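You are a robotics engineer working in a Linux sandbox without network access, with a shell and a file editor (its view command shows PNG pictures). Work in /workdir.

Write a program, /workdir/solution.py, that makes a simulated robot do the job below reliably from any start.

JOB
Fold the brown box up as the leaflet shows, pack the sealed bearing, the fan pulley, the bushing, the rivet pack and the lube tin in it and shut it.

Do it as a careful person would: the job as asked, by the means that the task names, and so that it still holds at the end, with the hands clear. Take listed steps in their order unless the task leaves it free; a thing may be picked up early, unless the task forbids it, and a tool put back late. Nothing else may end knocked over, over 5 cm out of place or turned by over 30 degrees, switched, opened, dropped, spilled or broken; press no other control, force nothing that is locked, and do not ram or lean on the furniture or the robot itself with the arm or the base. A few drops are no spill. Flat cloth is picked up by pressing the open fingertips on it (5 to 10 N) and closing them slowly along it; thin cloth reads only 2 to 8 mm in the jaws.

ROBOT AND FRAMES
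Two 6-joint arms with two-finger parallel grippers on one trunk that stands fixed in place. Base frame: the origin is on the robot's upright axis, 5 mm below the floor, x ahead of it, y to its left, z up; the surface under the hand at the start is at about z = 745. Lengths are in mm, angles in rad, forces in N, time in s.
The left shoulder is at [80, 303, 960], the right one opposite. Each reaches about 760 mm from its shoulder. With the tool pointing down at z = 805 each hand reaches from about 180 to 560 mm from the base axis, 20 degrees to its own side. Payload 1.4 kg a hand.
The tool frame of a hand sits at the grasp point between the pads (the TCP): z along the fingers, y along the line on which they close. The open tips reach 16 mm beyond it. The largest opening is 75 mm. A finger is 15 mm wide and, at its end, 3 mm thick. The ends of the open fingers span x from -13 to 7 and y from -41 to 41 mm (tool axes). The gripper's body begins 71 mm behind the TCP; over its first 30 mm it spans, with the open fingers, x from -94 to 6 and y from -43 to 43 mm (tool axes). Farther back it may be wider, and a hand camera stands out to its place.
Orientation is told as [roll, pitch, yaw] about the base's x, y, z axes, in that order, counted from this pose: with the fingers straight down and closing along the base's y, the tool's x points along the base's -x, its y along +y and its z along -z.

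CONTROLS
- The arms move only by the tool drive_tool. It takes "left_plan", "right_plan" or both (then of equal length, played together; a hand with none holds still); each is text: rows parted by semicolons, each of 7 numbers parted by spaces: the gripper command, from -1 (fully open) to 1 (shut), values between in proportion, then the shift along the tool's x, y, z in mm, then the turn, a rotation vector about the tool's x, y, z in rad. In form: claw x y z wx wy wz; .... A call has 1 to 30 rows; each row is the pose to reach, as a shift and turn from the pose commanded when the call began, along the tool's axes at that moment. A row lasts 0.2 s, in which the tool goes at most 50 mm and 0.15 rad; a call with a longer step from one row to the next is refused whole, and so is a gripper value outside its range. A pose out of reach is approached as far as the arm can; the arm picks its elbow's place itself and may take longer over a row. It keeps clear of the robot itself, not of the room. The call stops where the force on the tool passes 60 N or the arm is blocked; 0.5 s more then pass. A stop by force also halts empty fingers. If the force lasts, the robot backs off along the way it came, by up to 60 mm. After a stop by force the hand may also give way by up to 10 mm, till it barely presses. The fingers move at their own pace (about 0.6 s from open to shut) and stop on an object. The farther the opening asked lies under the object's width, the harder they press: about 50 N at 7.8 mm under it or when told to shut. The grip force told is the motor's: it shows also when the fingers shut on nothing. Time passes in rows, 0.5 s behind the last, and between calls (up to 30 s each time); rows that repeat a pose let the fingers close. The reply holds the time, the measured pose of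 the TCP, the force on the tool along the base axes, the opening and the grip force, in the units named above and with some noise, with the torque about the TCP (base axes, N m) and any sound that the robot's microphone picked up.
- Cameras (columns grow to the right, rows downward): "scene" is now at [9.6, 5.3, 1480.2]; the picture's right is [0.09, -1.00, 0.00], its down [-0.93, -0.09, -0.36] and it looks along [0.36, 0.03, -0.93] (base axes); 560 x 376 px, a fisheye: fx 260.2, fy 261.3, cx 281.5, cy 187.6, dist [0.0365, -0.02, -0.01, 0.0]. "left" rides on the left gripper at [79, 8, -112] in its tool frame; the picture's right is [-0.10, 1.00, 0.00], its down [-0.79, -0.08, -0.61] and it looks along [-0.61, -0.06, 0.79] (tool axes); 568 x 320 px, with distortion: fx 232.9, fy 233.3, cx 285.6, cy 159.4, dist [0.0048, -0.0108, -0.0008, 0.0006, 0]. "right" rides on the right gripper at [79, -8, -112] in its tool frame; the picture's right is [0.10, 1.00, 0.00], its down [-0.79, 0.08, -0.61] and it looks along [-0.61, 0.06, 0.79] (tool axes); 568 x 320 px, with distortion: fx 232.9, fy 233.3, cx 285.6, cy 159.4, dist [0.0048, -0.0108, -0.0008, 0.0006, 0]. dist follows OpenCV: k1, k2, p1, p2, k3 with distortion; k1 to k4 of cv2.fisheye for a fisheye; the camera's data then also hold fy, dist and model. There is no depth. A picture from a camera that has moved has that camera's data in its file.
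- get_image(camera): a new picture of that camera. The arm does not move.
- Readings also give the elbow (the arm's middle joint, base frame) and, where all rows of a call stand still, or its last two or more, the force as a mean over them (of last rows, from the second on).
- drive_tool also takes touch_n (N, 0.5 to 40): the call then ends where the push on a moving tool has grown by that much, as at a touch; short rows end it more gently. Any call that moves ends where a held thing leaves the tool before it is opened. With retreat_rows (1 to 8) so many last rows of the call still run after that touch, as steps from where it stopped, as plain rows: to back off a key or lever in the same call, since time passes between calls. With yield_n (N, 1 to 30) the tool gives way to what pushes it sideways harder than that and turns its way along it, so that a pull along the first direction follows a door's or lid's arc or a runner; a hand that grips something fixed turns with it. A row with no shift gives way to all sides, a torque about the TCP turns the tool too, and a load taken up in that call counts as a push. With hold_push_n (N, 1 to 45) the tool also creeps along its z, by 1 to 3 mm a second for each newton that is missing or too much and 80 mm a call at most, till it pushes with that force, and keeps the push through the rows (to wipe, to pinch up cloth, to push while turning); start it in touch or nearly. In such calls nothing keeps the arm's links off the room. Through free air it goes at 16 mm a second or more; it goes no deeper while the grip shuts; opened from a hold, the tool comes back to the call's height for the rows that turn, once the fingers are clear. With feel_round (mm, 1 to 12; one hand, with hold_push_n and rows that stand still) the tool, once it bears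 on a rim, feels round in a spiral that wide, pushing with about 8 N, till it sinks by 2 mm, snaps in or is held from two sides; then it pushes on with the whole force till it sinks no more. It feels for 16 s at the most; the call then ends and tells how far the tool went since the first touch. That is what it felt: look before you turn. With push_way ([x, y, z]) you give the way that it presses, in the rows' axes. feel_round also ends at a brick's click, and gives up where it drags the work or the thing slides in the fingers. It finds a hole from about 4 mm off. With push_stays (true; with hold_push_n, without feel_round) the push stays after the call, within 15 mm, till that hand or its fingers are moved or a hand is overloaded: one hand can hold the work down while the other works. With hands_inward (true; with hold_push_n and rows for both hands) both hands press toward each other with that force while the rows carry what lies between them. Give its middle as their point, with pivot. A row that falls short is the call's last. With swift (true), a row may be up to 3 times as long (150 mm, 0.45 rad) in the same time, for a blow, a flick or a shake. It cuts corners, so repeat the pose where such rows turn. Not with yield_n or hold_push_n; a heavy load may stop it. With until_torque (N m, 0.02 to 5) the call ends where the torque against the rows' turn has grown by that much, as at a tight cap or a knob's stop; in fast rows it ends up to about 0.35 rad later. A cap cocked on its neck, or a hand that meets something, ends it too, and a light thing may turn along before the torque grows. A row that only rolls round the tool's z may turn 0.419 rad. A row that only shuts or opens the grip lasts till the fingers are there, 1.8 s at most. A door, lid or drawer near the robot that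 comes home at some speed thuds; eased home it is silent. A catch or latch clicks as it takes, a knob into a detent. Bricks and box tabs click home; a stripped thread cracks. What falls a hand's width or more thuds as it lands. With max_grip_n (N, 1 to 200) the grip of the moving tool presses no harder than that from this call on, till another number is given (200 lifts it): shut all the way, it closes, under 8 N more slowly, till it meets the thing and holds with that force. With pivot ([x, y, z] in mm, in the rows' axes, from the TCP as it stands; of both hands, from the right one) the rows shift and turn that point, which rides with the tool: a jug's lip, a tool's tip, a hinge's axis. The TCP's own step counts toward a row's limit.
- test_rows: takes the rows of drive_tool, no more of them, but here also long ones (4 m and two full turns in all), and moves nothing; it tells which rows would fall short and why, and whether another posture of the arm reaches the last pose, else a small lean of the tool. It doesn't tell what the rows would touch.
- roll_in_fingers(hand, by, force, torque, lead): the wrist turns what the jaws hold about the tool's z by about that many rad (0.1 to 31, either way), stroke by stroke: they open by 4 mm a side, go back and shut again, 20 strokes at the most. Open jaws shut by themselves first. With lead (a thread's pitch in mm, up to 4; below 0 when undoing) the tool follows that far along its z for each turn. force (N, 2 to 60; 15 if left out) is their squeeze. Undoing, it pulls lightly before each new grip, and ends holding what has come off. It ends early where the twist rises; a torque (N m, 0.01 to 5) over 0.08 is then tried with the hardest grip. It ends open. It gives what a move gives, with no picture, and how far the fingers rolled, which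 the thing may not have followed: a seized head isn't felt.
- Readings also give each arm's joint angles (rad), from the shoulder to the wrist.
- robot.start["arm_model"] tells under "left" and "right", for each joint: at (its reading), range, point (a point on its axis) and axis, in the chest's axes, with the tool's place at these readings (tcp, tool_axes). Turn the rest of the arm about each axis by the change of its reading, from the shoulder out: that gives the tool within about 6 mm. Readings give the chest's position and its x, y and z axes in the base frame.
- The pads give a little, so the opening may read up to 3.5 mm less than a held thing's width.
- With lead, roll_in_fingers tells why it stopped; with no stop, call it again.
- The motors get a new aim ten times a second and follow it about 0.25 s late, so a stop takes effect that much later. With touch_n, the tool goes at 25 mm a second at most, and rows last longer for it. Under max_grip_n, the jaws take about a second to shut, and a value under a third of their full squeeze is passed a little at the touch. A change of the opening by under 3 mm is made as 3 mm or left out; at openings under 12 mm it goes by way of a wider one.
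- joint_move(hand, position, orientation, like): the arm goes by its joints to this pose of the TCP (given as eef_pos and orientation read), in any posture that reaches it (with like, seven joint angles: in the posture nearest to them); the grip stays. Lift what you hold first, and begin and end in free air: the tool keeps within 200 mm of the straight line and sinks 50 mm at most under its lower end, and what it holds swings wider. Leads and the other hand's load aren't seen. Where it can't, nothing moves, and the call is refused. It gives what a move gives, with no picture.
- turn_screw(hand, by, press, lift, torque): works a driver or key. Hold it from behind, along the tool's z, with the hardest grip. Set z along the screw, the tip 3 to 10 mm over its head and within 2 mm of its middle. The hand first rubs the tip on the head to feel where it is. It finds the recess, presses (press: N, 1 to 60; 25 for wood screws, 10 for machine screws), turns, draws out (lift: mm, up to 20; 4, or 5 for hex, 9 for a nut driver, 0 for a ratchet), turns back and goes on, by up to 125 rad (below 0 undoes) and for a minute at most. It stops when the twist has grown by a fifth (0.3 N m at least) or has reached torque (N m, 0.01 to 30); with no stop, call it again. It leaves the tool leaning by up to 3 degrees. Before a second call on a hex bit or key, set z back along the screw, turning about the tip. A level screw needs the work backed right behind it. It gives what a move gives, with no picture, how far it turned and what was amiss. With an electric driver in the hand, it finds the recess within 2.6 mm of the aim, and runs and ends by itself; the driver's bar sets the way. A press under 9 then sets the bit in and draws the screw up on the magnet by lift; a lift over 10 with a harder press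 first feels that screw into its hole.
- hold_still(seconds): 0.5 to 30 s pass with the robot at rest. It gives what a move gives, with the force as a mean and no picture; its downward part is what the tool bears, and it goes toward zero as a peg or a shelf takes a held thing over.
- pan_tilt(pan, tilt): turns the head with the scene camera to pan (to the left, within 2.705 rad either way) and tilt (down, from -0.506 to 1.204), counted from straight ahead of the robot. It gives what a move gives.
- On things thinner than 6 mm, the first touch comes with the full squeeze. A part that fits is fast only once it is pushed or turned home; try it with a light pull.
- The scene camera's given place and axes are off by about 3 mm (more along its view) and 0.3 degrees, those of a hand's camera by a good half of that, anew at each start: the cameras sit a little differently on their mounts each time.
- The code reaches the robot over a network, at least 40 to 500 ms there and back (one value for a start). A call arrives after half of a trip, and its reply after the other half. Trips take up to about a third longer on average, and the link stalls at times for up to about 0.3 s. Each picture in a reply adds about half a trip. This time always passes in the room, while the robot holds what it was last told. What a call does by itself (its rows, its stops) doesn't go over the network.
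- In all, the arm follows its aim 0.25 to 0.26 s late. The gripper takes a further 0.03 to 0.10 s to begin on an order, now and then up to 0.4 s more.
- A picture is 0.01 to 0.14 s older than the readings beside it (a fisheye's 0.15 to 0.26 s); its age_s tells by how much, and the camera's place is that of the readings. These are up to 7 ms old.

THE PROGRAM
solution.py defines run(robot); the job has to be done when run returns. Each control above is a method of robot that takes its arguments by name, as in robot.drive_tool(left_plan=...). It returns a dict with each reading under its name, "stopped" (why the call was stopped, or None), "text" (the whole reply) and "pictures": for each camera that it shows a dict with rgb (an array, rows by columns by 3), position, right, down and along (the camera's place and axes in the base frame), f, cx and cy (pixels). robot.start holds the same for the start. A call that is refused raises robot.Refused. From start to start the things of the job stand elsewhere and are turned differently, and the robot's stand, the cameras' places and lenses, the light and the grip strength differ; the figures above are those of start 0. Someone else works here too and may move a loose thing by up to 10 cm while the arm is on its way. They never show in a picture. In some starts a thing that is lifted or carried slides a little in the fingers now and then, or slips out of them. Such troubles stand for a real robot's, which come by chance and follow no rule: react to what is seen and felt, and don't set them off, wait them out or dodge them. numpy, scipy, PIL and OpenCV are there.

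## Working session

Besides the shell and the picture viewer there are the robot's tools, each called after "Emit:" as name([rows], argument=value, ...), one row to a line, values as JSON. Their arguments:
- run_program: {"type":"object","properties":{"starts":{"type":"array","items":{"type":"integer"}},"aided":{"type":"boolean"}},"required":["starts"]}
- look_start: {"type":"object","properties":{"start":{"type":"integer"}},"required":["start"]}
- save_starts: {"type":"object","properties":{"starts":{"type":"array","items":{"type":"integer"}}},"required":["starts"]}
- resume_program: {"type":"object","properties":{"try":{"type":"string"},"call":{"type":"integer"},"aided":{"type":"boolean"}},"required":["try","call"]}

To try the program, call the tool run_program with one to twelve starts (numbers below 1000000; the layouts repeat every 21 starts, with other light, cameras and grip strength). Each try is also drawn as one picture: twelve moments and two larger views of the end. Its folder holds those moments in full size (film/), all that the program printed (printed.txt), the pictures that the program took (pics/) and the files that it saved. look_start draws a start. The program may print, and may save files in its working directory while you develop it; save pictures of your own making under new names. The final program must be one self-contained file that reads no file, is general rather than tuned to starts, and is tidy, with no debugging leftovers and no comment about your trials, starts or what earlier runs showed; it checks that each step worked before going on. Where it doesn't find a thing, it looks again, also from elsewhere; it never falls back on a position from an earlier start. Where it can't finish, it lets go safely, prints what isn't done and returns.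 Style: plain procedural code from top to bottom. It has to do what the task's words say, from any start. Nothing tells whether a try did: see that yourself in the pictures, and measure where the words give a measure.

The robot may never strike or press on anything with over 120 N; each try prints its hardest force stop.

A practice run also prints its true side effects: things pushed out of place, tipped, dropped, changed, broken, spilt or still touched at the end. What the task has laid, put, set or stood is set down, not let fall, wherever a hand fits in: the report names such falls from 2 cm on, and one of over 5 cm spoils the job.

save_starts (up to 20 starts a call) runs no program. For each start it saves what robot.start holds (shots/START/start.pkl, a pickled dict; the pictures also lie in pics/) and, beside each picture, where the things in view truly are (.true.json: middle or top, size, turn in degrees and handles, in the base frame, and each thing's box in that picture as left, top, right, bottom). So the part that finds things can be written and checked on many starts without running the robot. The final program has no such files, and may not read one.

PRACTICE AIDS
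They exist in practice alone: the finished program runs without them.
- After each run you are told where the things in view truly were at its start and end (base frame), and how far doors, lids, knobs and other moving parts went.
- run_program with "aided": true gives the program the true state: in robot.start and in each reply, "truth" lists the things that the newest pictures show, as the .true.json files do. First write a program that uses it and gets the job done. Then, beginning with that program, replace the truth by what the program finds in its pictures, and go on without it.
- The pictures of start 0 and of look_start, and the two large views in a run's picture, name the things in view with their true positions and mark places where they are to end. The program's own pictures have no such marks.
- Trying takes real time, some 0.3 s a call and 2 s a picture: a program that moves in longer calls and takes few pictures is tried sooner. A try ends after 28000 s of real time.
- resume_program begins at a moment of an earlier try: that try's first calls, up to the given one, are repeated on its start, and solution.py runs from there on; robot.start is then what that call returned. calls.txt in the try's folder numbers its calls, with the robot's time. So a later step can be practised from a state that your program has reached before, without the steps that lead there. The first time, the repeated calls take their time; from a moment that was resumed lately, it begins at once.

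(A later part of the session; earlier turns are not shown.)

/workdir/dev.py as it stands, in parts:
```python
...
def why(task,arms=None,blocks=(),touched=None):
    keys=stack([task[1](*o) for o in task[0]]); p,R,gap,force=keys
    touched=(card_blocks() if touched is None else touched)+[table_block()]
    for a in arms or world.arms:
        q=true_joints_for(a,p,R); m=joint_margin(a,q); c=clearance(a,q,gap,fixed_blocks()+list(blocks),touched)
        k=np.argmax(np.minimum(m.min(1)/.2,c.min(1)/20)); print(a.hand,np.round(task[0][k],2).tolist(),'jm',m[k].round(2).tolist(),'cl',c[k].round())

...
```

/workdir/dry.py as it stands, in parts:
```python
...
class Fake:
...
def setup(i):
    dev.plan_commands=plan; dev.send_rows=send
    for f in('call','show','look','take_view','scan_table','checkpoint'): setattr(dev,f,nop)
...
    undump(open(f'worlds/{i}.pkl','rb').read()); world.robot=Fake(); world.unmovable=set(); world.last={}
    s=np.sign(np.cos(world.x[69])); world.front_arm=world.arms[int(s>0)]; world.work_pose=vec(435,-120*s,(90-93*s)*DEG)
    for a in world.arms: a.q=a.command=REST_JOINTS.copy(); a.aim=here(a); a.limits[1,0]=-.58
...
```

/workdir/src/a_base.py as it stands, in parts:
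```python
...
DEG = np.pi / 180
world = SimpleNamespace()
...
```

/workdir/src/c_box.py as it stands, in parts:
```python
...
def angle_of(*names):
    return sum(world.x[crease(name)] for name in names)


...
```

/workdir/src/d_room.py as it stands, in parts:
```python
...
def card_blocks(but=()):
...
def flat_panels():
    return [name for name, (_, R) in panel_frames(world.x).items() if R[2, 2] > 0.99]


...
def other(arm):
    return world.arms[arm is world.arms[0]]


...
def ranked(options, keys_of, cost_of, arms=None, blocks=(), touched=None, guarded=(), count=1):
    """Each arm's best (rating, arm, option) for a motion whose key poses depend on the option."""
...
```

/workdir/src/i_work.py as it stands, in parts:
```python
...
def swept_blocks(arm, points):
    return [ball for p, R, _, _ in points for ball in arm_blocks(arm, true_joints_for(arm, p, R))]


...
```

```bash
cd /workdir && cat dev.py dry.py src/k_run.py src/c_box.py
```

```text
import glob,os,pickle
D=os.path.dirname(os.path.abspath(__file__))
for f in sorted(glob.glob(D+'/src/*.py')): exec(compile(open(f).read(),f,'exec'))
np.set_printoptions(suppress=True,precision=1,linewidth=200)
SH={'left side':'Ls','right side':'Rs','left front ear':'Lfe','right front ear':'Rfe','left back ear':'Lbe','right back ear':'Rbe','front wall':'F','wall top':'T','inner wall':'I','back wall':'B','lid':'Lid','lid flap':'Fl','left lid wing':'Lw','right lid wing':'Rw'}
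MY={v:k.replace('lid flap','flap').replace('lid wing','wing') for k,v in SH.items()}
def tr(r):
    o={}
    for t in r.get('truth',[]):
        if 'now' in t and t['name'][10:] in SH: o[SH[t['name'][10:]]]=t['now']
        if t['name']=='brown box': o['box']=(*t['centre'],t['yaw'],t['tilt'])
    return o
_seen={}
def trs(r,all=False):
    o=[]
    for k,v in sorted(tr(r).items()):
        v=tuple(int(a) for a in v) if k=='box' else round(v)
        if all or np.abs(np.subtract(_seen.get(k,0),v)).max()>(2 if k=='box' else 1): o.append(f'{k}={v}'.replace(' ','')); _seen[k]=v
    return ' '.join(o)
LOGF=None
def out(*a):
    t=' '.join(' '.join(str(v).split()).replace('[ ','[').replace(', ',',') for v in a)
    if LOGF: LOGF.write(t+'\n'); LOGF.flush()
    else: print(t)
log=lambda *a:out(*[np.array(v) if isinstance(v,list) and v and isinstance(v[0],np.floating) else v for v in a])
def show(a,tag='',t=vec(7,0,16)):
    p,R=tool_pose(a); c,Rb=box_pose()
    I=lambda v:','.join('%d'%round(x) for x in v)
    out(' ',tag,'tip',I(Rb.T@(p+R@t-c)),'F',I(Rb.T@np.array(world.last.get(a.hand+'_contact_force',[0,0,0]))),trs(world.last))
import zlib
def dump(): return zlib.compress(pickle.dumps({k:v for k,v in vars(world).items() if k not in('robot','last')}),1)
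def undump(b): vars(world).setdefault('edge_push',6.); vars(world).setdefault('locked',False); vars(world).update(pickle.loads(zlib.decompress(b) if b[0]==0x78 else b))
def checkpoint(what):
    if LOGF: open(f'ck_{world.robot.n}.pkl','wb').write(dump())
    out('##',world.robot.n,what,'t%d'%world.robot.t)
def restore(rb,run,n):
    undump(open(glob.glob(f'{D}/runs/{run}*/ck_{n}.pkl')[0],'rb').read()); world.robot=rb; rb.n=n
def snapshot(): return {'world':dump()}
def overlay(view,k=2):
    im=cv2.resize(view.picture['rgb'][...,::-1],None,fx=k,fy=k,interpolation=cv2.INTER_CUBIC)
    cs,_=cv2.findContours(cv2.resize(np.uint8(view.hidden>0),None,fx=k,fy=k),cv2.RETR_LIST,cv2.CHAIN_APPROX_NONE); cv2.drawContours(im,cs,-1,(255,0,255),1)
    e=getattr(view,'edges',None) or visible_edges(view,world.x,camera_pose(view,world.x)); off=getattr(view,'offset',np.zeros(len(e.panel)))
    for p,o,b in zip(e.pixels,off,e.beyond):
        cv2.circle(im,tuple(np.int32(((p+.5)*k-.5)*16)),12,(0,255,0) if abs(o)<1.2 else (0,0,255) if np.isfinite(o) else (255,255,0) if b>=0 else (0,255,255),-1,cv2.LINE_AA,4)
    return im[::-1,::-1].copy() if view.arm else im
def sheet(ims,n=2,f='v/a.png'):
    h=max(i.shape[0] for i in ims); w=max(i.shape[1] for i in ims); ims=[np.pad(i,((0,h-i.shape[0]),(0,w-i.shape[1]),(0,0))) for i in ims]
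    while len(ims)%n: ims.append(ims[0]*0)
    cv2.imwrite(f,np.vstack([np.hstack(ims[i:i+n]) for i in range(0,len(ims),n)]))
def why(task,arms=None,blocks=(),touched=None):
    keys=stack([task[1](*o) for o in task[0]]); p,R,gap,force=keys
    touched=(card_blocks() if touched is None else touched)+[table_block()]
    for a in arms or world.arms:
        q=true_joints_for(a,p,R); m=joint_margin(a,q); c=clearance(a,q,gap,fixed_blocks()+list(blocks),touched)
        k=np.argmax(np.minimum(m.min(1)/.2,c.min(1)/20)); print(a.hand,np.round(task[0][k],2).tolist(),'jm',m[k].round(2).tolist(),'cl',c[k].round())

TRUE={}; THINGS={}; FRESH={}; world.clicks=0
def note_truth(r):
    t=tr(r); TRUE.update(t); THINGS.update({t['name']:t for t in r.get('truth',[])})
    if r.get('pictures'): FRESH.update(t)
    else: FRESH.clear()
def part_error(p): return 'err %s'%(p.centre[:2]-THINGS[p.name]['centre'][:2]).round() if p.name in THINGS else ''
_est={}
def compare(q):
    o=[]
    for k,n in MY.items():
        g=round(world.x[crease(n)]/DEG); t=round(FRESH[k]) if k in FRESH else None; g0,t0=_est.get(k,(0,0))
        if abs(g-g0)>2 or t is not None and abs(t-t0)>3: o.append(f'{k}{g}'+(f'({t})' if t is not None and abs(t-g)>2 else '')); _est[k]=g,t0 if t is None else t
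    p=world.x[POSE]*[1,1,1/DEG]
    if np.abs(p-_est.get('p',0)).max()>4: o.append('@%d,%d,%d'%tuple(p.round())); _est['p']=p
    if 'box' in FRESH:
        v=FRESH['box']; e=np.r_[world.x[BOX][:3]-v[:3],wrap(world.x[BOX][3]-v[3]*DEG)/DEG]
        if np.abs(e-_est.get('e',99)).max()>3.5: o.append('err%d,%d,%d,%d'%tuple(e.round())); _est['e']=e
    if o or q<.8: out(' L%d'%world.robot.n,'%.2f'%q,*o)
def state(run,n):
    """offline: the world as it was at the last picture up to call n"""
    import rec
    L=rec.load(glob.glob(D+'/runs/'+run+'*')[0])
    undump([x[3] for x in L[1:] if 'world' in x[3] and x[3]['n']<=n][-1]['world']); return L
def patch():
    """older pickles lack the furniture"""
    if hasattr(world,'furniture'):
        old=bool(world.furniture); del world.furniture; R=turn(EZ,0.03)
        world.table=block((540,0,table_height()),(360,620,.1),R) if old else block((600,0,table_height()),(300,500,.1))
        foot=vec(650,30,table_height()); world.walls=[]; world.table_warmth=-.1
        world.leaflet=[block(foot + R @ vec(87, 0, 125), (153, 222, 3), R @ turn(EY, -55 * DEG)),block(foot + R @ vec(140, 0, 50), (70, 215, 50), R)]*old
        for a in world.arms: a.table_warmth=-.1
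def plan_view(tag='',extra=()):
    k=.26; im=np.full((270,380,3),255,np.uint8); P=lambda p:np.int32(np.stack([190-k*p[...,1],265-k*p[...,0]],-1)*16)
    def rect(b,c,t=1): cv2.polylines(im,[P(b[:3]+(vec((1,1,0),(1,-1,0),(-1,-1,0),(-1,1,0))*b[3:6])@b[7:].reshape(3,3).T)],True,c,t,cv2.LINE_AA,4)
    rect(world.table,(200,120,0)); rect(PLINTH,(0,0,0)); [rect(b,(120,120,120)) for b in world.leaflet[:1]]
    for a in world.arms: cv2.circle(im,tuple(P(a.shoulder)),int(480*k*16),(200,255,200),1,cv2.LINE_AA,4)
    for x,c in [(world.x,(40,100,180))]+[(e,(0,170,0)) for e in extra]:
        for n,it in PANELS.items(): cv2.polylines(im,[P(np.array([panel_point(n,p,x) for p in it.outline]))],True,c,1,cv2.LINE_AA,4)
    for n,p in world.parts.items(): cv2.circle(im,tuple(P(p.centre)),int(p.size[0]/2*k*16),{'s':(130,130,130),'f':(0,0,0),'b':(0,180,220),'r':(0,0,255),'l':(255,0,0)}[n[0]],-1,cv2.LINE_AA,4)
    cv2.putText(im,str(tag),(3,14),0,.5,(0,0,0)); im[0]=im[:,0]=0
    return im
def restore_at(rb,run,n):
    """the world at any call of an earlier run"""
    import rec
    for name,k,r,note in rec.load(glob.glob(D+'/runs/'+run+'*')[0])[1:]:
        if note['n']>n: break
        if 'world' in note: undump(note['world'])
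        for arm in getattr(world,'arms',[]):
            if 'left_eef_pos' in r: read_arm(arm,r)
            if arm.hand+'_plan' in k:
                row=np.array(k[arm.hand+'_plan'].split(';')[-1].split(),float); p,R=chain(arm,arm.command)[:2]
                arm.command=solve_joints(arm,p+R@row[1:4],R@rot(row[4:])); arm.gap=37.5*(1-row[0])
    world.robot=rb; rb.n=n; world.last=rb.start
    for arm in world.arms: arm.aim=here(arm)
def tips(a,tag=''):
    p,R=tool_pose(a); c,Rb=box_pose(); I=lambda v:','.join('%.0f'%x for x in v)
    t=[Rb.T@(p+R@vec(1+6*np.sign(-R[2,0]),s*a.read_gap/2,16)-c) for s in(-1,1)]
    out(tag,*['%s,%.1f'%(I(v[:2]),v[2]) for v in t],'gap',a.read_gap,a.read_grip,'F',I(Rb.T@world.last.get(a.hand+'_contact_force',np.zeros(3))),'T',I(100*Rb.T@world.last.get(a.hand+'_wrist_torque',np.zeros(3))),trs(world.last))
"""kinematic dry run of the whole job on a layout: catches coding and planning errors"""
import sys,time,traceback,pickle,numpy as np,copy
import dev
from dev import *
class Fake:
    n=0;t=0;note={}
    class Refused(Exception):pass
def send(arms,commands,**o):
    Fake.n+=1;Fake.t+=len(commands)*.2+.9
    for k,a in enumerate(arms):
        a.command,a.gap=commands[-1,k,:6],commands[-1,k,6]; a.q=getattr(a,'_read',a.command); a.read_p=chain(a,a.q)[0]
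        near=[p.size[1] for p in world.parts.values() if norm(p.centre-tool_pose(a)[0])<25]+([a.load.size[1]] if a.load else [])
        a.read_gap=max([a.gap,9*(angle_of('front wall')>.6)]+near); a.read_grip=10
    return len(commands)
pc=dev.plan_commands
def plan(arm,*a):
    p=pc(arm,*a); arm._read=p.read; return p
def nop(*a,**k): return [0]
rh=dev.lock_hem
def roll(*a): rh(*a); world.locked=True
def setup(i):
    dev.plan_commands=plan; dev.send_rows=send
    for f in('call','show','look','take_view','scan_table','checkpoint'): setattr(dev,f,nop)
    dev.look_for=lambda a,p,r:copy.copy(p); dev.lock_hem=roll
    undump(open(f'worlds/{i}.pkl','rb').read()); world.robot=Fake(); world.unmovable=set(); world.last={}
    s=np.sign(np.cos(world.x[69])); world.front_arm=world.arms[int(s>0)]; world.work_pose=vec(435,-120*s,(90-93*s)*DEG)
    for a in world.arms: a.q=a.command=REST_JOINTS.copy(); a.aim=here(a); a.limits[1,0]=-.58
if __name__=='__main__':
  verbose='-v' in sys.argv
  for i in [a for a in sys.argv[1:] if a[0]!='-']:
    setup(int(i)); Fake.n=0; o=[]; t0=time.time()
    def lg(*a):
        if verbose: out(*a)
        elif a[0]=='plan': o.append('%s%.1f'%(a[2],a[-1]))
        elif a[0]=='slide': o.append('@%d,%d,%d'%tuple(a[1]))
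        elif a[0] in('park','pack'): o.append(a[0]+':'+a[1][0]+a[2]+('' if a[0]=='park' or in_box(a[4][:3]) else '~'))
        elif a[0]=='carry' and a[1]>95: o.append('^%d'%a[1])
        elif a[0]=='choose' and 'draw' in a[1]: o.append('drag')
    dev.log=lg; dev.print=lambda *a:(o.append('!'+a[0]) if '!'+a[0] not in o else 0) if not verbose else print(*a)
    try:
        if '-p' in sys.argv: undump(open(f'worlds/{i}_fold_lid.pkl','rb').read())
        for f in (fold_tray,fold_front,fold_lid,pack_parts,shut_box)[3*('-p' in sys.argv):]: f(); o.append('|'); open(f'worlds/{i}_{f.__name__}.pkl','wb').write(dump())
    except Exception as e: o.append('EXC %r %s'%(e,[f'{f.name}:{f.lineno}' for f in traceback.extract_tb(e.__traceback__)[-3:]] if not isinstance(e,Failed) else ''))
    print(i,*o,'calls',Fake.n,'cpu %d'%(time.time()-t0),flush=True)
# ---------------------------------------------------------------- the job

def let_go():
    """Set down what a hand still holds, and take both hands out of the way."""
    for arm in world.arms:
        if not at_rest(arm):
            arm.aim, held, arm.load = here(arm), arm.load and arm.read_gap > 20, None
            if held:
                move(arm, shifted(arm.aim, (table_height() + 20 - arm.aim[0][2]) * EZ), step=5)
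            grip(arm, min(arm.read_gap + 16, 75), 20)
            backs = [shifted(arm.aim, 45 * EZ - length * arm.aim[1][:, 2]) for length in (20, 60)]
            if arm.aim[0][2] < table_height() + 150:
                move(arm, max(backs, key=lambda point: min(joint_margin(arm, true_joints_for(arm, *point[:2])), 0.1)))
    world.doubts = dict.fromkeys(list(PANELS)[1:], 7 * DEG)
    for arm in sorted(world.arms, key=lambda arm: -arm.read_p[2]):
        rest(arm)


def achieve(what, done, action, tries=6):
    """Repeat an action till it is seen to have worked."""
    for _ in range(tries):
        if done():
            return
        checkpoint(what)  # DEV
        try:
            action()
        except Failed as trouble:
            print("%s: %s" % (what, trouble))
            log("TROUBLE", trouble)  # DEV
            let_go()
            take_stock()
    if not done():
        raise Failed("could not " + what)


def fold(name, least, action):
    achieve("fold the " + name, lambda: angle_of(name) > least * DEG, action)


def fold_tray():
    world.work_pose[0] = 410
    for name in sorted(WALLS[:2], key=lambda name: -plan_hands(pinch_task(name, 48, 31 * DEG), None, (), [])[0]):
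        fold(name, 72, lambda: fold_panel(name, 140 * DEG))
    for name in ("left front ear", "right front ear"):
        fold(name, 70, lambda: fold_ear(name, 147 * DEG))
    for name in ("left back ear", "right back ear"):
        fold(name, 76, lambda: fold_ear(name, (110 if angle_of(name) < 40 * DEG else 162) * DEG))


def fold_front():
    world.work_pose[0] = 435
    achieve("lift the inner wall", lambda: angle_of(*FRONT) > 12 * DEG, lift_inner_wall)
    fold("front wall", 30, raise_front)
    achieve("lock the inner wall", lambda: world.locked and angle_of("front wall") > 75 * DEG, roll_hem)


def fold_lid():
    for name in ("left wing", "right wing"):
        fold(name, 84, lambda: fold_panel(name, 160 * DEG))
    fold("flap", 48, lambda: fold_panel("flap", 100 * DEG))
    achieve("lift the lid", lambda: angle_of("back wall", "lid") > 14 * DEG, lift_lid)
    achieve("raise the back wall", lambda: angle_of("back wall", "lid") > 42 * DEG, raise_back)


def pack_parts():
    world.work_pose[0] = 450
    place_for_shutting()
    world.tray_ready = True
    for name in sorted(PARTS, key=lambda name: (name != "bushing",
                                                -norm(world.parts[name].centre - world.front_arm.shoulder))):
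        achieve("pack the " + name, lambda: name in world.packed, lambda: pack(name), 9)


def shut_box():
    achieve("shut the lid", lambda: angle_of("back wall", "lid") > 170 * DEG, shut_lid)


def run(robot):
    begin(robot)
    steps = [("finding the things", survey), ("folding the sides and ears", fold_tray),
             ("folding the front wall", fold_front), ("folding the back wall and lid", fold_lid),
             ("packing the parts", pack_parts), ("shutting the box", shut_box)]
    try:
        while steps:
            steps[0][1]()
            steps.pop(0)
    except (Failed, robot.Refused) as trouble:
        print("Stopped, %s. Not done: %s." % (trouble, ", ".join(name for name, _ in steps)))
        try:
            let_go()
        except (Failed, robot.Refused) as more:
            print("The hands are not fully clear:", more)
# ---------------------------------------------------------------- box model

CARD = 3.0


def panel(name, parent, hinge, outward, outline):
    outline = np.c_[outline, np.zeros(len(outline))]
    if cross(outline, np.roll(outline, -1, 0))[:, 2].sum() < 0:
        outline = outline[::-1]
    hinge = vec(*hinge, 0)
    return SimpleNamespace(name=name, parent=parent, hinge=hinge, outward=outward, outline=outline,
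                           axis=cross(outward, EZ), width=((outline - hinge) @ outward).max())


def blank_panels():
    """The panels of the flat blank, each after the one that it hangs on."""
    def whole(*half):
        return list(half) + [(-x, y) for x, y in half[::-1]]

    panels = [
        panel("floor", None, (0, 0), EY, whole((101.5, -91.5), (101.5, 91.5))),
        panel("front wall", "floor", (0, -91.5), -EY, whole((103, -91.5), (103, -139.5))),
        panel("wall top", "front wall", (0, -139.5), -EY, whole((99.5, -139.5), (99.5, -146.4))),
        panel("inner wall", "wall top", (0, -146.4), -EY, whole((99.5, -146.4), (98, -192.7))),
        panel("back wall", "floor", (0, 91.5), EY, whole((101, 91.5), (101, 139.6))),
        panel("lid", "back wall", (0, 139.6), EY, whole((96.5, 139.6), (96.5, 312.6))),
        panel("flap", "lid", (0, 312.6), EY, whole((90.5, 312.6), (79, 352.5)))]
    for side, sign in (("left", -1), ("right", 1)):
        for name, parent, hinge, outward, outline in (
                ("side", "floor", (101.5, 0), EX,
                 [(101.5, -88.2), (149.6, -88.2), (149.6, 88.2), (101.5, 88.2)]),
                ("front ear", side + " side", (127, -88.2), -EY,
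                 [(105.5, -88.2), (105.5, -146), (139, -146), (148.7, -127), (148.7, -88.2)]),
                ("back ear", side + " side", (126, 88.2), EY,
                 [(104.5, 88.2), (104.5, 144), (138, 144), (147.3, 125), (147.3, 88.2)]),
                ("wing", "lid", (96.5, 240), EX,
                 [(96.5, 145), (108, 151), (121, 163), (135.5, 190), (135.5, 292), (96.5, 307)])):
            panels.append(panel(side + " " + name, parent, vec(*hinge) * [sign, 1],
                                outward * [sign, 1, 1], np.array(outline) * [sign, 1]))
    for index, item in enumerate(panels):
        item.index = index
    return {item.name: item for item in panels}


PANELS = blank_panels()
WALLS = ["left side", "right side", "front wall"]
FRONT = ["front wall", "wall top", "inner wall"]
LID = ["back wall", "lid", "flap", "left wing", "right wing"]

# The estimated state: both arms' calibration, the head camera's error, and the box's pose,
# its size against the drawing and its crease angles.
HEAD, BOX, SIZE, CREASES = slice(60, 66), slice(66, 70), 70, slice(71, 71 + len(PANELS))
POSE = [66, 67, 69]             # the box's x, y and yaw


def crease(name):
    """Where a panel's angle is kept in the state."""
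    return CREASES.start + PANELS[name].index


def box_pose(x=None):
    x = world.x if x is None else x
    return x[..., BOX][..., :3], turn(EZ, x[..., BOX][..., 3])


def box_point(*point):
    origin, R = box_pose()
    return origin + world.x[SIZE] * R @ vec(*point)


def panel_frames(x):
    """For each panel, the shift and turn that take it from the flat blank to its place."""
    frames = {"floor": box_pose(x)}
    for item in list(PANELS.values())[1:]:
        shift, R = frames[item.parent]
        turned = R @ turn(item.axis, x[..., crease(item.name)])
        frames[item.name] = shift + x[..., SIZE, None] * ((R - turned) @ item.hinge), turned
    return frames


def hinge_frame(name, x=None):
    """A crease's middle and axis, the direction of its panel when flat, and the parent's normal."""
    item = PANELS[name]
    shift, R = panel_frames(world.x if x is None else x)[item.parent]
    return shift + world.x[SIZE] * R @ item.hinge, R @ item.axis, R @ item.outward, R[:, 2]


def panel_point(name, point, x=None):
    """Where a point of the flat blank is now."""
    shift, R = panel_frames(world.x if x is None else x)[name]
    return shift + world.x[SIZE] * R @ point


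def with_angles(angles):
    x = world.x.copy()
    for name, angle in angles.items():
        x[crease(name)] = angle
    return x


def move_box(pose):
    """Note that the box has come to this pose with what it holds."""
    origin, change = box_pose()[0].copy(), pose - world.x[POSE]
    for part in (world.parts[name] for name in world.packed):
        part.centre = origin + change * [1, 1, 0] + turn(EZ, change[2]) @ (part.centre - origin)
        part.yaw += change[2]
    world.x[POSE] = pose


def angle_of(*names):
    return sum(world.x[crease(name)] for name in names)


def expect(name, angle, doubt=7 * DEG):
    """Take a crease to be near this angle till the next look."""
    world.x[crease(name)], world.doubts[name] = angle, doubt
```

```bash
cd /workdir && cat > t7.py <<'E'
import dry,time
from dry import *
setup(3); undump(open('runs/049_start39/ck_351.pkl','rb').read()); world.robot=Fake()
print(world.x[POSE]*[1,1,1/DEG], {n:round(angle_of(n)/DEG) for n in PANELS})
why(PRESSING,touched=card_blocks(FRONT)); why(CLAMPING); why(CLAMPING,blocks=card_blocks(flat_panels()))
print(flat_panels())
for r,a,o in ranked(*PRESSING,touched=card_blocks(FRONT),count=5):
    print(round(r,2),a.hand,np.round(o,2).tolist())
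    keys=PRESSING[1](*o)
    why(CLAMPING,[other(a)],blocks=swept_blocks(a,keys))
    why(CLAMPING,[other(a)],blocks=swept_blocks(a,keys[:1]))
    why(CLAMPING,[other(a)],blocks=swept_blocks(a,keys[1:]))
E
python t7.py; cat src/a_base.py src/b_arm.py | head -220
```

```text
[ 429.3 -114.2   -2.2] {'floor': 0, 'front wall': 48, 'wall top': 0, 'inner wall': 19, 'back wall': 0, 'lid': 0, 'flap': 0, 'left side': 77, 'left front ear': 84, 'left back ear': 87, 'left wing': 0, 'right side': 78, 'right front ear': 86, 'right back ear': 93, 'right wing': 0}
left [-25.0, 1.0, -0.35, -1.57] jm [-0.06, -0.38, -0.38] cl [ 3.  0. -4.]
right [0.0, -1.0, 0.17, 1.57] jm [1.08, 0.67, 0.77] cl [ 52. 113.  85.]
left [60.0, -1.0, 0.17, 0.66] jm [0.75, 0.56, 0.56] cl [50. 50. 50.]
right [30.0, -1.0, 0.17, 0.44] jm [0.64, 0.84, 0.84] cl [87. 56. 56.]
left [0.0, -1.0, 0.7, 0.66] jm [0.95, 0.78, 0.78] cl [26. 10. 12.]
right [0.0, -1.0, 0.7, 0.66] jm [0.57, 0.6, 0.6] cl [26. 10. 12.]
['floor', 'back wall', 'lid', 'flap', 'left wing', 'right wing']
2.99 right [0.0, -1.0, 0.17, 1.57]
left [60.0, -1.0, 0.7, 0.66] jm [0.87, 0.9, 0.9] cl [-26. -27. -34.]
left [30.0, 1.0, -0.17, 0.66] jm [0.01, 0.04, 0.04] cl [-17. -22. -21.]
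left [60.0, -1.0, 0.52, 0.44] jm [0.8, 0.62, 0.62] cl [-28. -31. -31.]
2.96 right [0.0, -1.0, 0.35, 1.57]
left [60.0, -1.0, 0.52, 0.44] jm [0.8, 0.62, 0.62] cl [-30. -31. -31.]
left [60.0, -1.0, 0.52, 0.66] jm [0.92, 0.91, 0.91] cl [-18. -23. -24.]
left [60.0, -1.0, 0.52, 0.44] jm [0.8, 0.62, 0.62] cl [-28. -31. -31.]
2.95 right [0.0, -1.0, 0.0, 1.57]
left [60.0, -1.0, 0.52, 0.44] jm [0.8, 0.62, 0.62] cl [-32. -31. -31.]
left [60.0, 1.0, 0.0, 0.66] jm [-0.03, 0.01, 0.01] cl [-12. -12. -12.]
left [60.0, -1.0, 0.52, 0.44] jm [0.8, 0.62, 0.62] cl [-28. -31. -31.]
2.93 right [-25.0, -1.0, 0.17, 1.57]
left [60.0, 1.0, 0.0, 0.66] jm [-0.03, 0.01, 0.01] cl [-19. -28. -27.]
left [30.0, -1.0, 0.52, 0.66] jm [0.96, 0.78, 0.78] cl [-22. -20. -20.]
left [60.0, -1.0, 0.7, 0.66] jm [0.87, 0.9, 0.9] cl [-26. -16. -23.]
2.93 right [25.0, -1.0, 0.17, 1.57]
left [-60.0, -1.0, 0.0, 0.66] jm [-0.01, -0.1, -0.1] cl [-22. -30. -30.]
left [60.0, 1.0, -0.17, 0.66] jm [0.06, 0.08, 0.08] cl [-19. -21. -21.]
left [-60.0, -1.0, 0.0, 0.66] jm [-0.01, -0.1, -0.1] cl [-22. -25. -25.]
"""Fold the spares box, pack the five parts into it and shut it.

Lengths are in mm, forces in N, angles in rad. The box frame has its origin in the middle of the
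floor panel, y toward the lid and z up. Most geometry functions also take stacks of their arguments.
"""
import re
from itertools import product
from types import SimpleNamespace

import cv2
import numpy as np
from scipy.spatial.transform import Rotation

EX, EY, EZ = np.eye(3)
TOOL_DOWN = np.diag([-1.0, 1.0, -1.0])
DEG = np.pi / 180

world = SimpleNamespace()


class Failed(Exception):
    """A step could not be completed."""


# ---------------------------------------------------------------- geometry

def vec(*values):
    return np.array(values, float)


def norm(v):
    return np.sqrt(dot(v, v))


def dot(a, b):
    return (a * b).sum(-1)


def unit(v):
    return v / np.maximum(norm(v), 1e-9)[..., None]


def cross(a, b):
    return a[..., [1, 2, 0]] * b[..., [2, 0, 1]] - a[..., [2, 0, 1]] * b[..., [1, 2, 0]]


def apply(R, v):
    return (R @ v[..., None])[..., 0]


def inverse(R):
    return np.swapaxes(R, -1, -2)


def blend(a, b, angle):
    """The direction that lies at this angle from a toward b."""
    return np.cos(angle)[..., None] * a + np.sin(angle)[..., None] * b


def rot(vector):
    angle = norm(vector)[..., None, None]
    K = cross(np.eye(3), unit(vector)[..., None, :])
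    return np.eye(3) + np.sin(angle) * K + (1 - np.cos(angle)) * (K @ K)


def turn(axis, angle):
    return rot(axis * np.asarray(angle)[..., None])


def rotvec(R):
    return Rotation.from_matrix(R).as_rotvec()


def wrap(angle):
    return (angle + np.pi) % (2 * np.pi) - np.pi


# ---------------------------------------------------------------- arm model

JOINTS = [0, 1, 3, 4, 5, 6]
SHOULDER = vec(60, 300, 0)                              # the left one, from the chest
SHOULDER_OUT, UPPER_ARM, FOREARM, FOREARM_BEND, WRIST = 20, 264, 252.2, 0.2402, 74
WRIST_TO_TCP = vec(44, 0, 166.3)
LINK_MASS = vec(0.1, 1.4, 1.0, 0.45, 0.35, 0.9)
STIFFNESS = vec(80, 80, 80, 10, 10, 10)                 # N m per rad of command lead
FRICTION = vec(7, 5, 9, 13, 17, 12) * 1e-3              # lead that sets an unloaded joint moving
LOAD_FRICTION = vec(2, 2.4, 2.2, 12, 12, 12) * 1e-3     # more lead per N m of load
LASH_TORQUE = vec(0.3, 0.3, 0.3, 0.1, 0.1, 0.1)
NO_FORCE = np.zeros(6)                                  # a force, and the tool point it acts at

# An arm's calibration: joint zeros, flex, backlash, shoulder shift and tilt, camera mount.
ZERO, FLEX, LASH, SHIFT, TILT, MOUNT = (slice(0, 6), slice(6, 12), slice(12, 18), slice(18, 21),
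                                        slice(21, 24), slice(24, 30))
CAL_MEAN = np.r_[np.zeros(6), -1e-3 * vec(1, 1, 1, 5, 5, 5), np.full(6, -1e-3), np.zeros(12)]
CAL_SPREAD = np.r_[vec(20, 20, 20, 45, 45, 45) * 1e-3, vec(0.5, 0.5, 0.6, 3, 3, 3) * 1e-3,
                   np.full(6, 1e-3), 12, 10, 8, 0.015, 0.015, 1e-4, 1.8, 1.8, 2.0, np.full(3, 0.004)]


def make_arm(start, hand, first_index):
    side = 1 if hand == "left" else -1
    arm = SimpleNamespace(
        hand=hand, side=side, cal=slice(first_index, first_index + len(CAL_MEAN)),
        shoulder=np.array(start["chest position"]) + SHOULDER * [1, side, 1],
        limits=np.array(start["arm_model"][hand]["range"])[JOINTS],
        extra=np.zeros((2, 6)), gap=75.0, way=np.zeros(6), load=None)
    arm.limits[1, 0] = -0.58                            # farther back, the upper arm meets the trunk
    read_arm(arm, start)
    arm.command = arm.q.copy()
    return arm


def chain(arm, q):
    """Nominal tool position and axes, joint points and joint axes."""
    q1, q2, q3, q4, q5, q6 = np.moveaxis(q, -1, 0)
    out, across = blend(EX, EY, -arm.side * q1), blend(EY, -EX, -arm.side * q1)
    shoulder = arm.shoulder + SHOULDER_OUT * out
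    elbow = shoulder + UPPER_ARM * blend(EZ, out, q2)
    wrist = elbow + FOREARM * blend(EZ, out, q2 + q3 - FOREARM_BEND)
    ahead = blend(EZ, out, q2 + q3 + q4)
    under = cross(across, ahead)
    hand = wrist + WRIST * ahead
    z = blend(ahead, across, arm.side * (q5 - np.pi / 2))
    x = blend(under, cross(z, under), -arm.side * q6)
    R = np.stack([x, cross(z, x), z], -1)
    points = np.stack([arm.shoulder + 0 * out, shoulder, elbow, wrist, hand - 58 * under, hand], -2)
    axes = np.stack([0 * out - arm.side * EZ, across, across, across, -arm.side * under,
                     -arm.side * z], -2)
    return hand + R @ WRIST_TO_TCP, R, points, axes


def solve_joints(arm, p, R):
    """Nominal inverse kinematics; a pose beyond the reach gives an elbow bent the wrong way."""
    hand = p - R @ WRIST_TO_TCP - arm.shoulder
    heading = np.arctan2(hand[..., 1], hand[..., 0])
    out, across = blend(EX, EY, heading), blend(EY, -EX, heading)
    x, z = R[..., 0], R[..., 2]
    slope = np.pi - np.arctan2(dot(z, out), -z[..., 2])
    ahead = blend(EZ, out, slope)
    under = cross(across, ahead)
    wrist = hand - WRIST * ahead - SHOULDER_OUT * out
    cosine = (dot(wrist, wrist) - UPPER_ARM ** 2 - FOREARM ** 2) / (2 * UPPER_ARM * FOREARM)
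    bend = np.arccos(np.clip(cosine, -1, 1)) - np.maximum(cosine - 1, 0)
    q2 = np.arctan2(dot(wrist, out), wrist[..., 2]) \
        - np.arctan2(FOREARM * np.sin(bend), UPPER_ARM + FOREARM * np.cos(bend))
    q3 = bend + FOREARM_BEND
    return np.stack([-arm.side * heading, q2, q3, slope - q2 - q3,
                     np.pi / 2 + arm.side * np.arcsin(np.clip(dot(z, across), -1, 1)),
                     -arm.side * np.arctan2(dot(x, cross(z, under)), dot(x, under))], -1)


def joint_loads(arm, q, force=NO_FORCE):
    """Motor torques that bear the arm's weight, and those that exert a force at the fingertips."""
    p, R, points, axes = chain(arm, q)
    centres = (points[..., [1, 1, 2, 5, 5, 5], :] + points[..., [1, 2, 3, 5, 5, 5], :]) / 2
    centres[..., 5, :] += R @ vec(12, 0, 45)
    outer = np.triu(np.ones((6, 6))) * LINK_MASS
    weight = 9.81e-3 * cross(axes, outer @ centres - outer.sum(1)[:, None] * points)[..., 2]
    contact = (p + apply(R, force[..., 3:]))[..., None, :]
    return weight, 1e-3 * dot(cross(axes, contact - points), force[..., None, :3])


def strain(arm, q, push):
    """How near a push comes to the command lead at which the robot takes the arm for blocked."""
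    lead = push / STIFFNESS
    return np.maximum(np.abs(lead).max(-1) / 0.29, norm(chain(arm, q + lead)[0] - chain(arm, q)[0]) / 160)


def joint_error(cal, torque):
    """True minus read joint angles."""
    return cal[..., ZERO] + cal[..., FLEX] * torque + cal[..., LASH] * np.tanh(torque / LASH_TORQUE)


def true_chain(arm, q, cal=None):
    """Tool position, tool axes and joint points in the room, for true joint angles."""
    cal = world.x[arm.cal] if cal is None else cal
    p, R, points, _ = chain(arm, q)
    tilt, origin = rot(cal[..., TILT]), arm.shoulder + cal[..., SHIFT]
    return (apply(tilt, p - arm.shoulder) + origin, tilt @ R,
            (points - arm.shoulder) @ inverse(tilt) + origin[..., None, :])


def true_joints_for(arm, p, R):
    cal = world.x[arm.cal]
    back = rot(-cal[TILT])
    return solve_joints(arm, apply(back, p - cal[SHIFT] - arm.shoulder) + arm.shoulder, back @ R)


def motor_torque(arm):
    return joint_loads(arm, arm.q)[0] + STIFFNESS * (arm.command - arm.q)


def true_joints(arm):
    return arm.q + joint_error(world.x[arm.cal], motor_torque(arm))


def tool_pose(arm):
    return true_chain(arm, true_joints(arm))[:2]


def tool_point(arm, point):
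    p, R = tool_pose(arm)
    return p + R @ point


def read_arm(arm, reply):
    arm.read_p = np.array(reply[arm.hand + "_eef_pos"])
    arm.read_R = Rotation.from_euler("xyz", reply[arm.hand + "_orientation"]).as_matrix() @ TOOL_DOWN
    arm.q = solve_joints(arm, arm.read_p, arm.read_R)
    arm.read_gap = reply[arm.hand + "_finger_gap"]
    arm.read_grip = reply[arm.hand + "_grip_force"]
```

```bash
cd /workdir; for r in 053 054 055; do echo == $r; cat runs/${r}_*/log.txt | cut -c1-200 | tail -22; done
```

```text
== 053
yaw,pitch [1.5 28.9]
2:0.2/10 3:0.5/8 6:0.4/11 7:0.8/11 8:0.6/10 0:9.4/0 0:9.3/0
## 10 14
grip -85,-3,-1.7 -151,-3,-3.8 gap 65.7 12.2 F 1,-2,33 T 6,-117,5 
yaw,pitch [0.1 9.9]
2:-0.1/12 4:0.0/12 6:-0.0/11 8:0.1/11 10:0.1/9 11:0.2/9 1:10.0/0 0:10.3/0
## 5 14
grip -85,-4,-1.4 -151,-3,-3.7 gap 66.5 15.1 F 3,-0,31 T -5,-84,-4 
yaw,pitch [0.4 5.1]
2:-0.1/15 4:0.0/15 6:-0.1/14 7:-0.2/14 9:0.1/12 11:0.1/12 0:10.2/0
## -5 14
grip -87,-1,-1.3 -151,-1,-3.2 gap 64.6 13.0 F 1,-0,33 T 28,-122,-6 
yaw,pitch [-0.1 -5. ]
2:-0.3/12 4:-0.4/12 6:-0.4/12 8:-0.3/11 10:-0.3/10 12:-0.3/9 0:11.3/0 0:10.6/0
## -10 14
grip -87,1,-1.3 -151,0,-3.0 gap 64.6 10.5 F 2,-2,33 T 26,-78,-4 
yaw,pitch [-0.3 -9.3]
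2:-0.1/10 4:-0.1/10 6:-0.2/10 8:-0.3/9 10:-0.4/11 11:-0.3/10 13:-0.1/10 0:11.8/0 0:12.1/0
## 0 14
grip -86,-6,-1.0 -151,-6,-3.3 gap 65.4 17.4 F 3,-2,32 T 8,-74,-2 
yaw,pitch [-0. 0.2]
2:-0.1/16 4:-0.3/16 6:-0.2/15 8:-0.3/14 10:-0.2/14 12:0.1/13 0:9.6/0
== 054
end -88,-3,-1.6 -149,-3,-0.1 gap 60.8 13.8 F -9,0,28 T 8,-92,-5 Ls=4
## 10 33 4 17
grip -86,-3,-1.5 -154,-3,-3.7 gap 67.6 5.2 F 3,-1,30 T -2,-67,-1 Ls=1
push -86,-0,-0.6 -148,-0,-1.6 gap 62.7 12.7 F -4,-1,29 T 1,-103,-3 
5/12 8/11 10/11 12/17 15/17 17/15
end -87,-0,-0.4 -147,0,11.2 gap 61.6 14.8 F -6,-1,31 T -1,-108,-5 Ls=17
## 10 33 8 20
grip -86,-2,-1.6 -153,-2,-3.8 gap 66.5 7.2 F 2,-2,30 T -0,-53,10 Ls=2
push -86,-0,-1.2 -149,-0,-2.2 gap 63.1 16.8 F -8,-0,30 T 3,-99,-4 
6/16 10/17 11/16 15/18 17/16 20/12
end -87,-0,-0.9 -147,-0,11.8 gap 61.6 12.3 F -11,-1,29 T 3,-96,-14 Ls=20
L152 0.96 Ls0(4)
## 10 42 9 24
grip -83,-4,-0.9 -154,-3,-3.1 gap 70.7 6.1 F 3,-3,40 T -1,-110,3 Ls=4
push -83,-2,-1.8 -150,-2,-3.6 gap 66.9 22.9 F -5,-2,36 T 13,-113,-25 
8/22 11/21 14/19 17/22
end -83,0,-0.9 -148,0,7.5 gap 65.7 22.5 F -10,0,36 T -1,-120,-16 Ls=17
## 0 42 12 28
grip -85,3,-0.4 -150,3,-2.9 gap 64.6 6.1 F 1,-2,40 T 6,-127,-2 Ls=5
push -85,-7,-1.1 -149,-7,-1.5 gap 64.2 28.9 F -13,1,39 T 9,-123,-4 Ls=7
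10/28 13/27 16/25 18/24
end -84,6,-0.8 -147,6,7.8 gap 63.5 24.1 F -13,-1,36 T 10,-109,-4 Ls=18
== 055
plan roll the inner wall over r [-15.0,-1.0,0.0] [-30.0,50.0,0.5,0.6] 0.71
L356 0.90 Ls77 Rs78(81) Lfe84 Rfe86 Lbe87(90) Rbe93 F48(45) T0(4) I19 @427,-117,-2 err3,-9,0,0
a tip [16. 78.3] gap 38.6 0.1 F [-1. 3.] [90.6,7.0,23.3,76.2,None] (424.0,-108.0,742.0,-2.0,0)
b tip [30.4 52.7] gap 39.2 0.8 F [-1. 11.] [91.0,16.1,78.7,79.1,None] (424.0,-108.0,742.0,-2.0,0)
c tip [29.7 47.2] gap 39.2 0.2 F [-2. 20.] [90.8,14.5,93.0,80.5,None] (424.0,-108.0,742.0,-2.0,0)
d tip [27.8 41.7] gap 33.5 0.6 F [-0. 26.] [90.7,18.1,102.5,82.2,None] (424.0,-108.0,742.0,-2.0,0)
e tip [33.5 26.2] gap 31.3 5.4 F [2. 19.] [89.3,24.5,112.3,84.1,None] (424.0,-108.0,742.0,-2.0,0)
squeeze tip [11.4 21.6] gap 8.4 50.2 F [5. 12.] [90.6,54.9,123.5,87.5,None] (424.0,-108.0,742.0,-2.0,0)
alone tip [10.2 21.2] gap 8.1 48.9 F [3. 15.] [90.6,58.5,120.8,87.8,87.8] (424.0,-108.0,744.0,-2.0,1)
r10 tip [12.3 1.7] gap 15.1 9.0 F [-1. 4.] [90.5,52.9,121.3,87.6,87.6] (424.0,-111.0,742.0,-3.0,0)
r20 tip [21.6 1.5] gap 20.2 10.7 F [-3. 8.] [90.5,53.6,121.1,87.7,87.7] (429.0,-101.0,742.0,-2.0,0)
r30 tip [24.1 1.4] gap 24.6 13.2 F [-3. 13.] [90.6,55.9,121.1,87.8,87.8] (431.0,-96.0,742.0,-2.0,0)
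r40 tip [24.9 1.4] gap 28.1 15.6 F [-7. 20.] [90.6,58.4,120.9,87.9,87.9] (435.0,-93.0,742.0,-3.0,0)
r50 tip [43.1 1. ] gap 31.3 15.8 F [-5. 19.] [90.7,55.7,123.4,87.9,87.8] (446.0,-77.0,742.0,-4.0,0)
EXC Failed("a pose is out of the right arm's reach") ['run:31','move:145','play:110','track:104']
```

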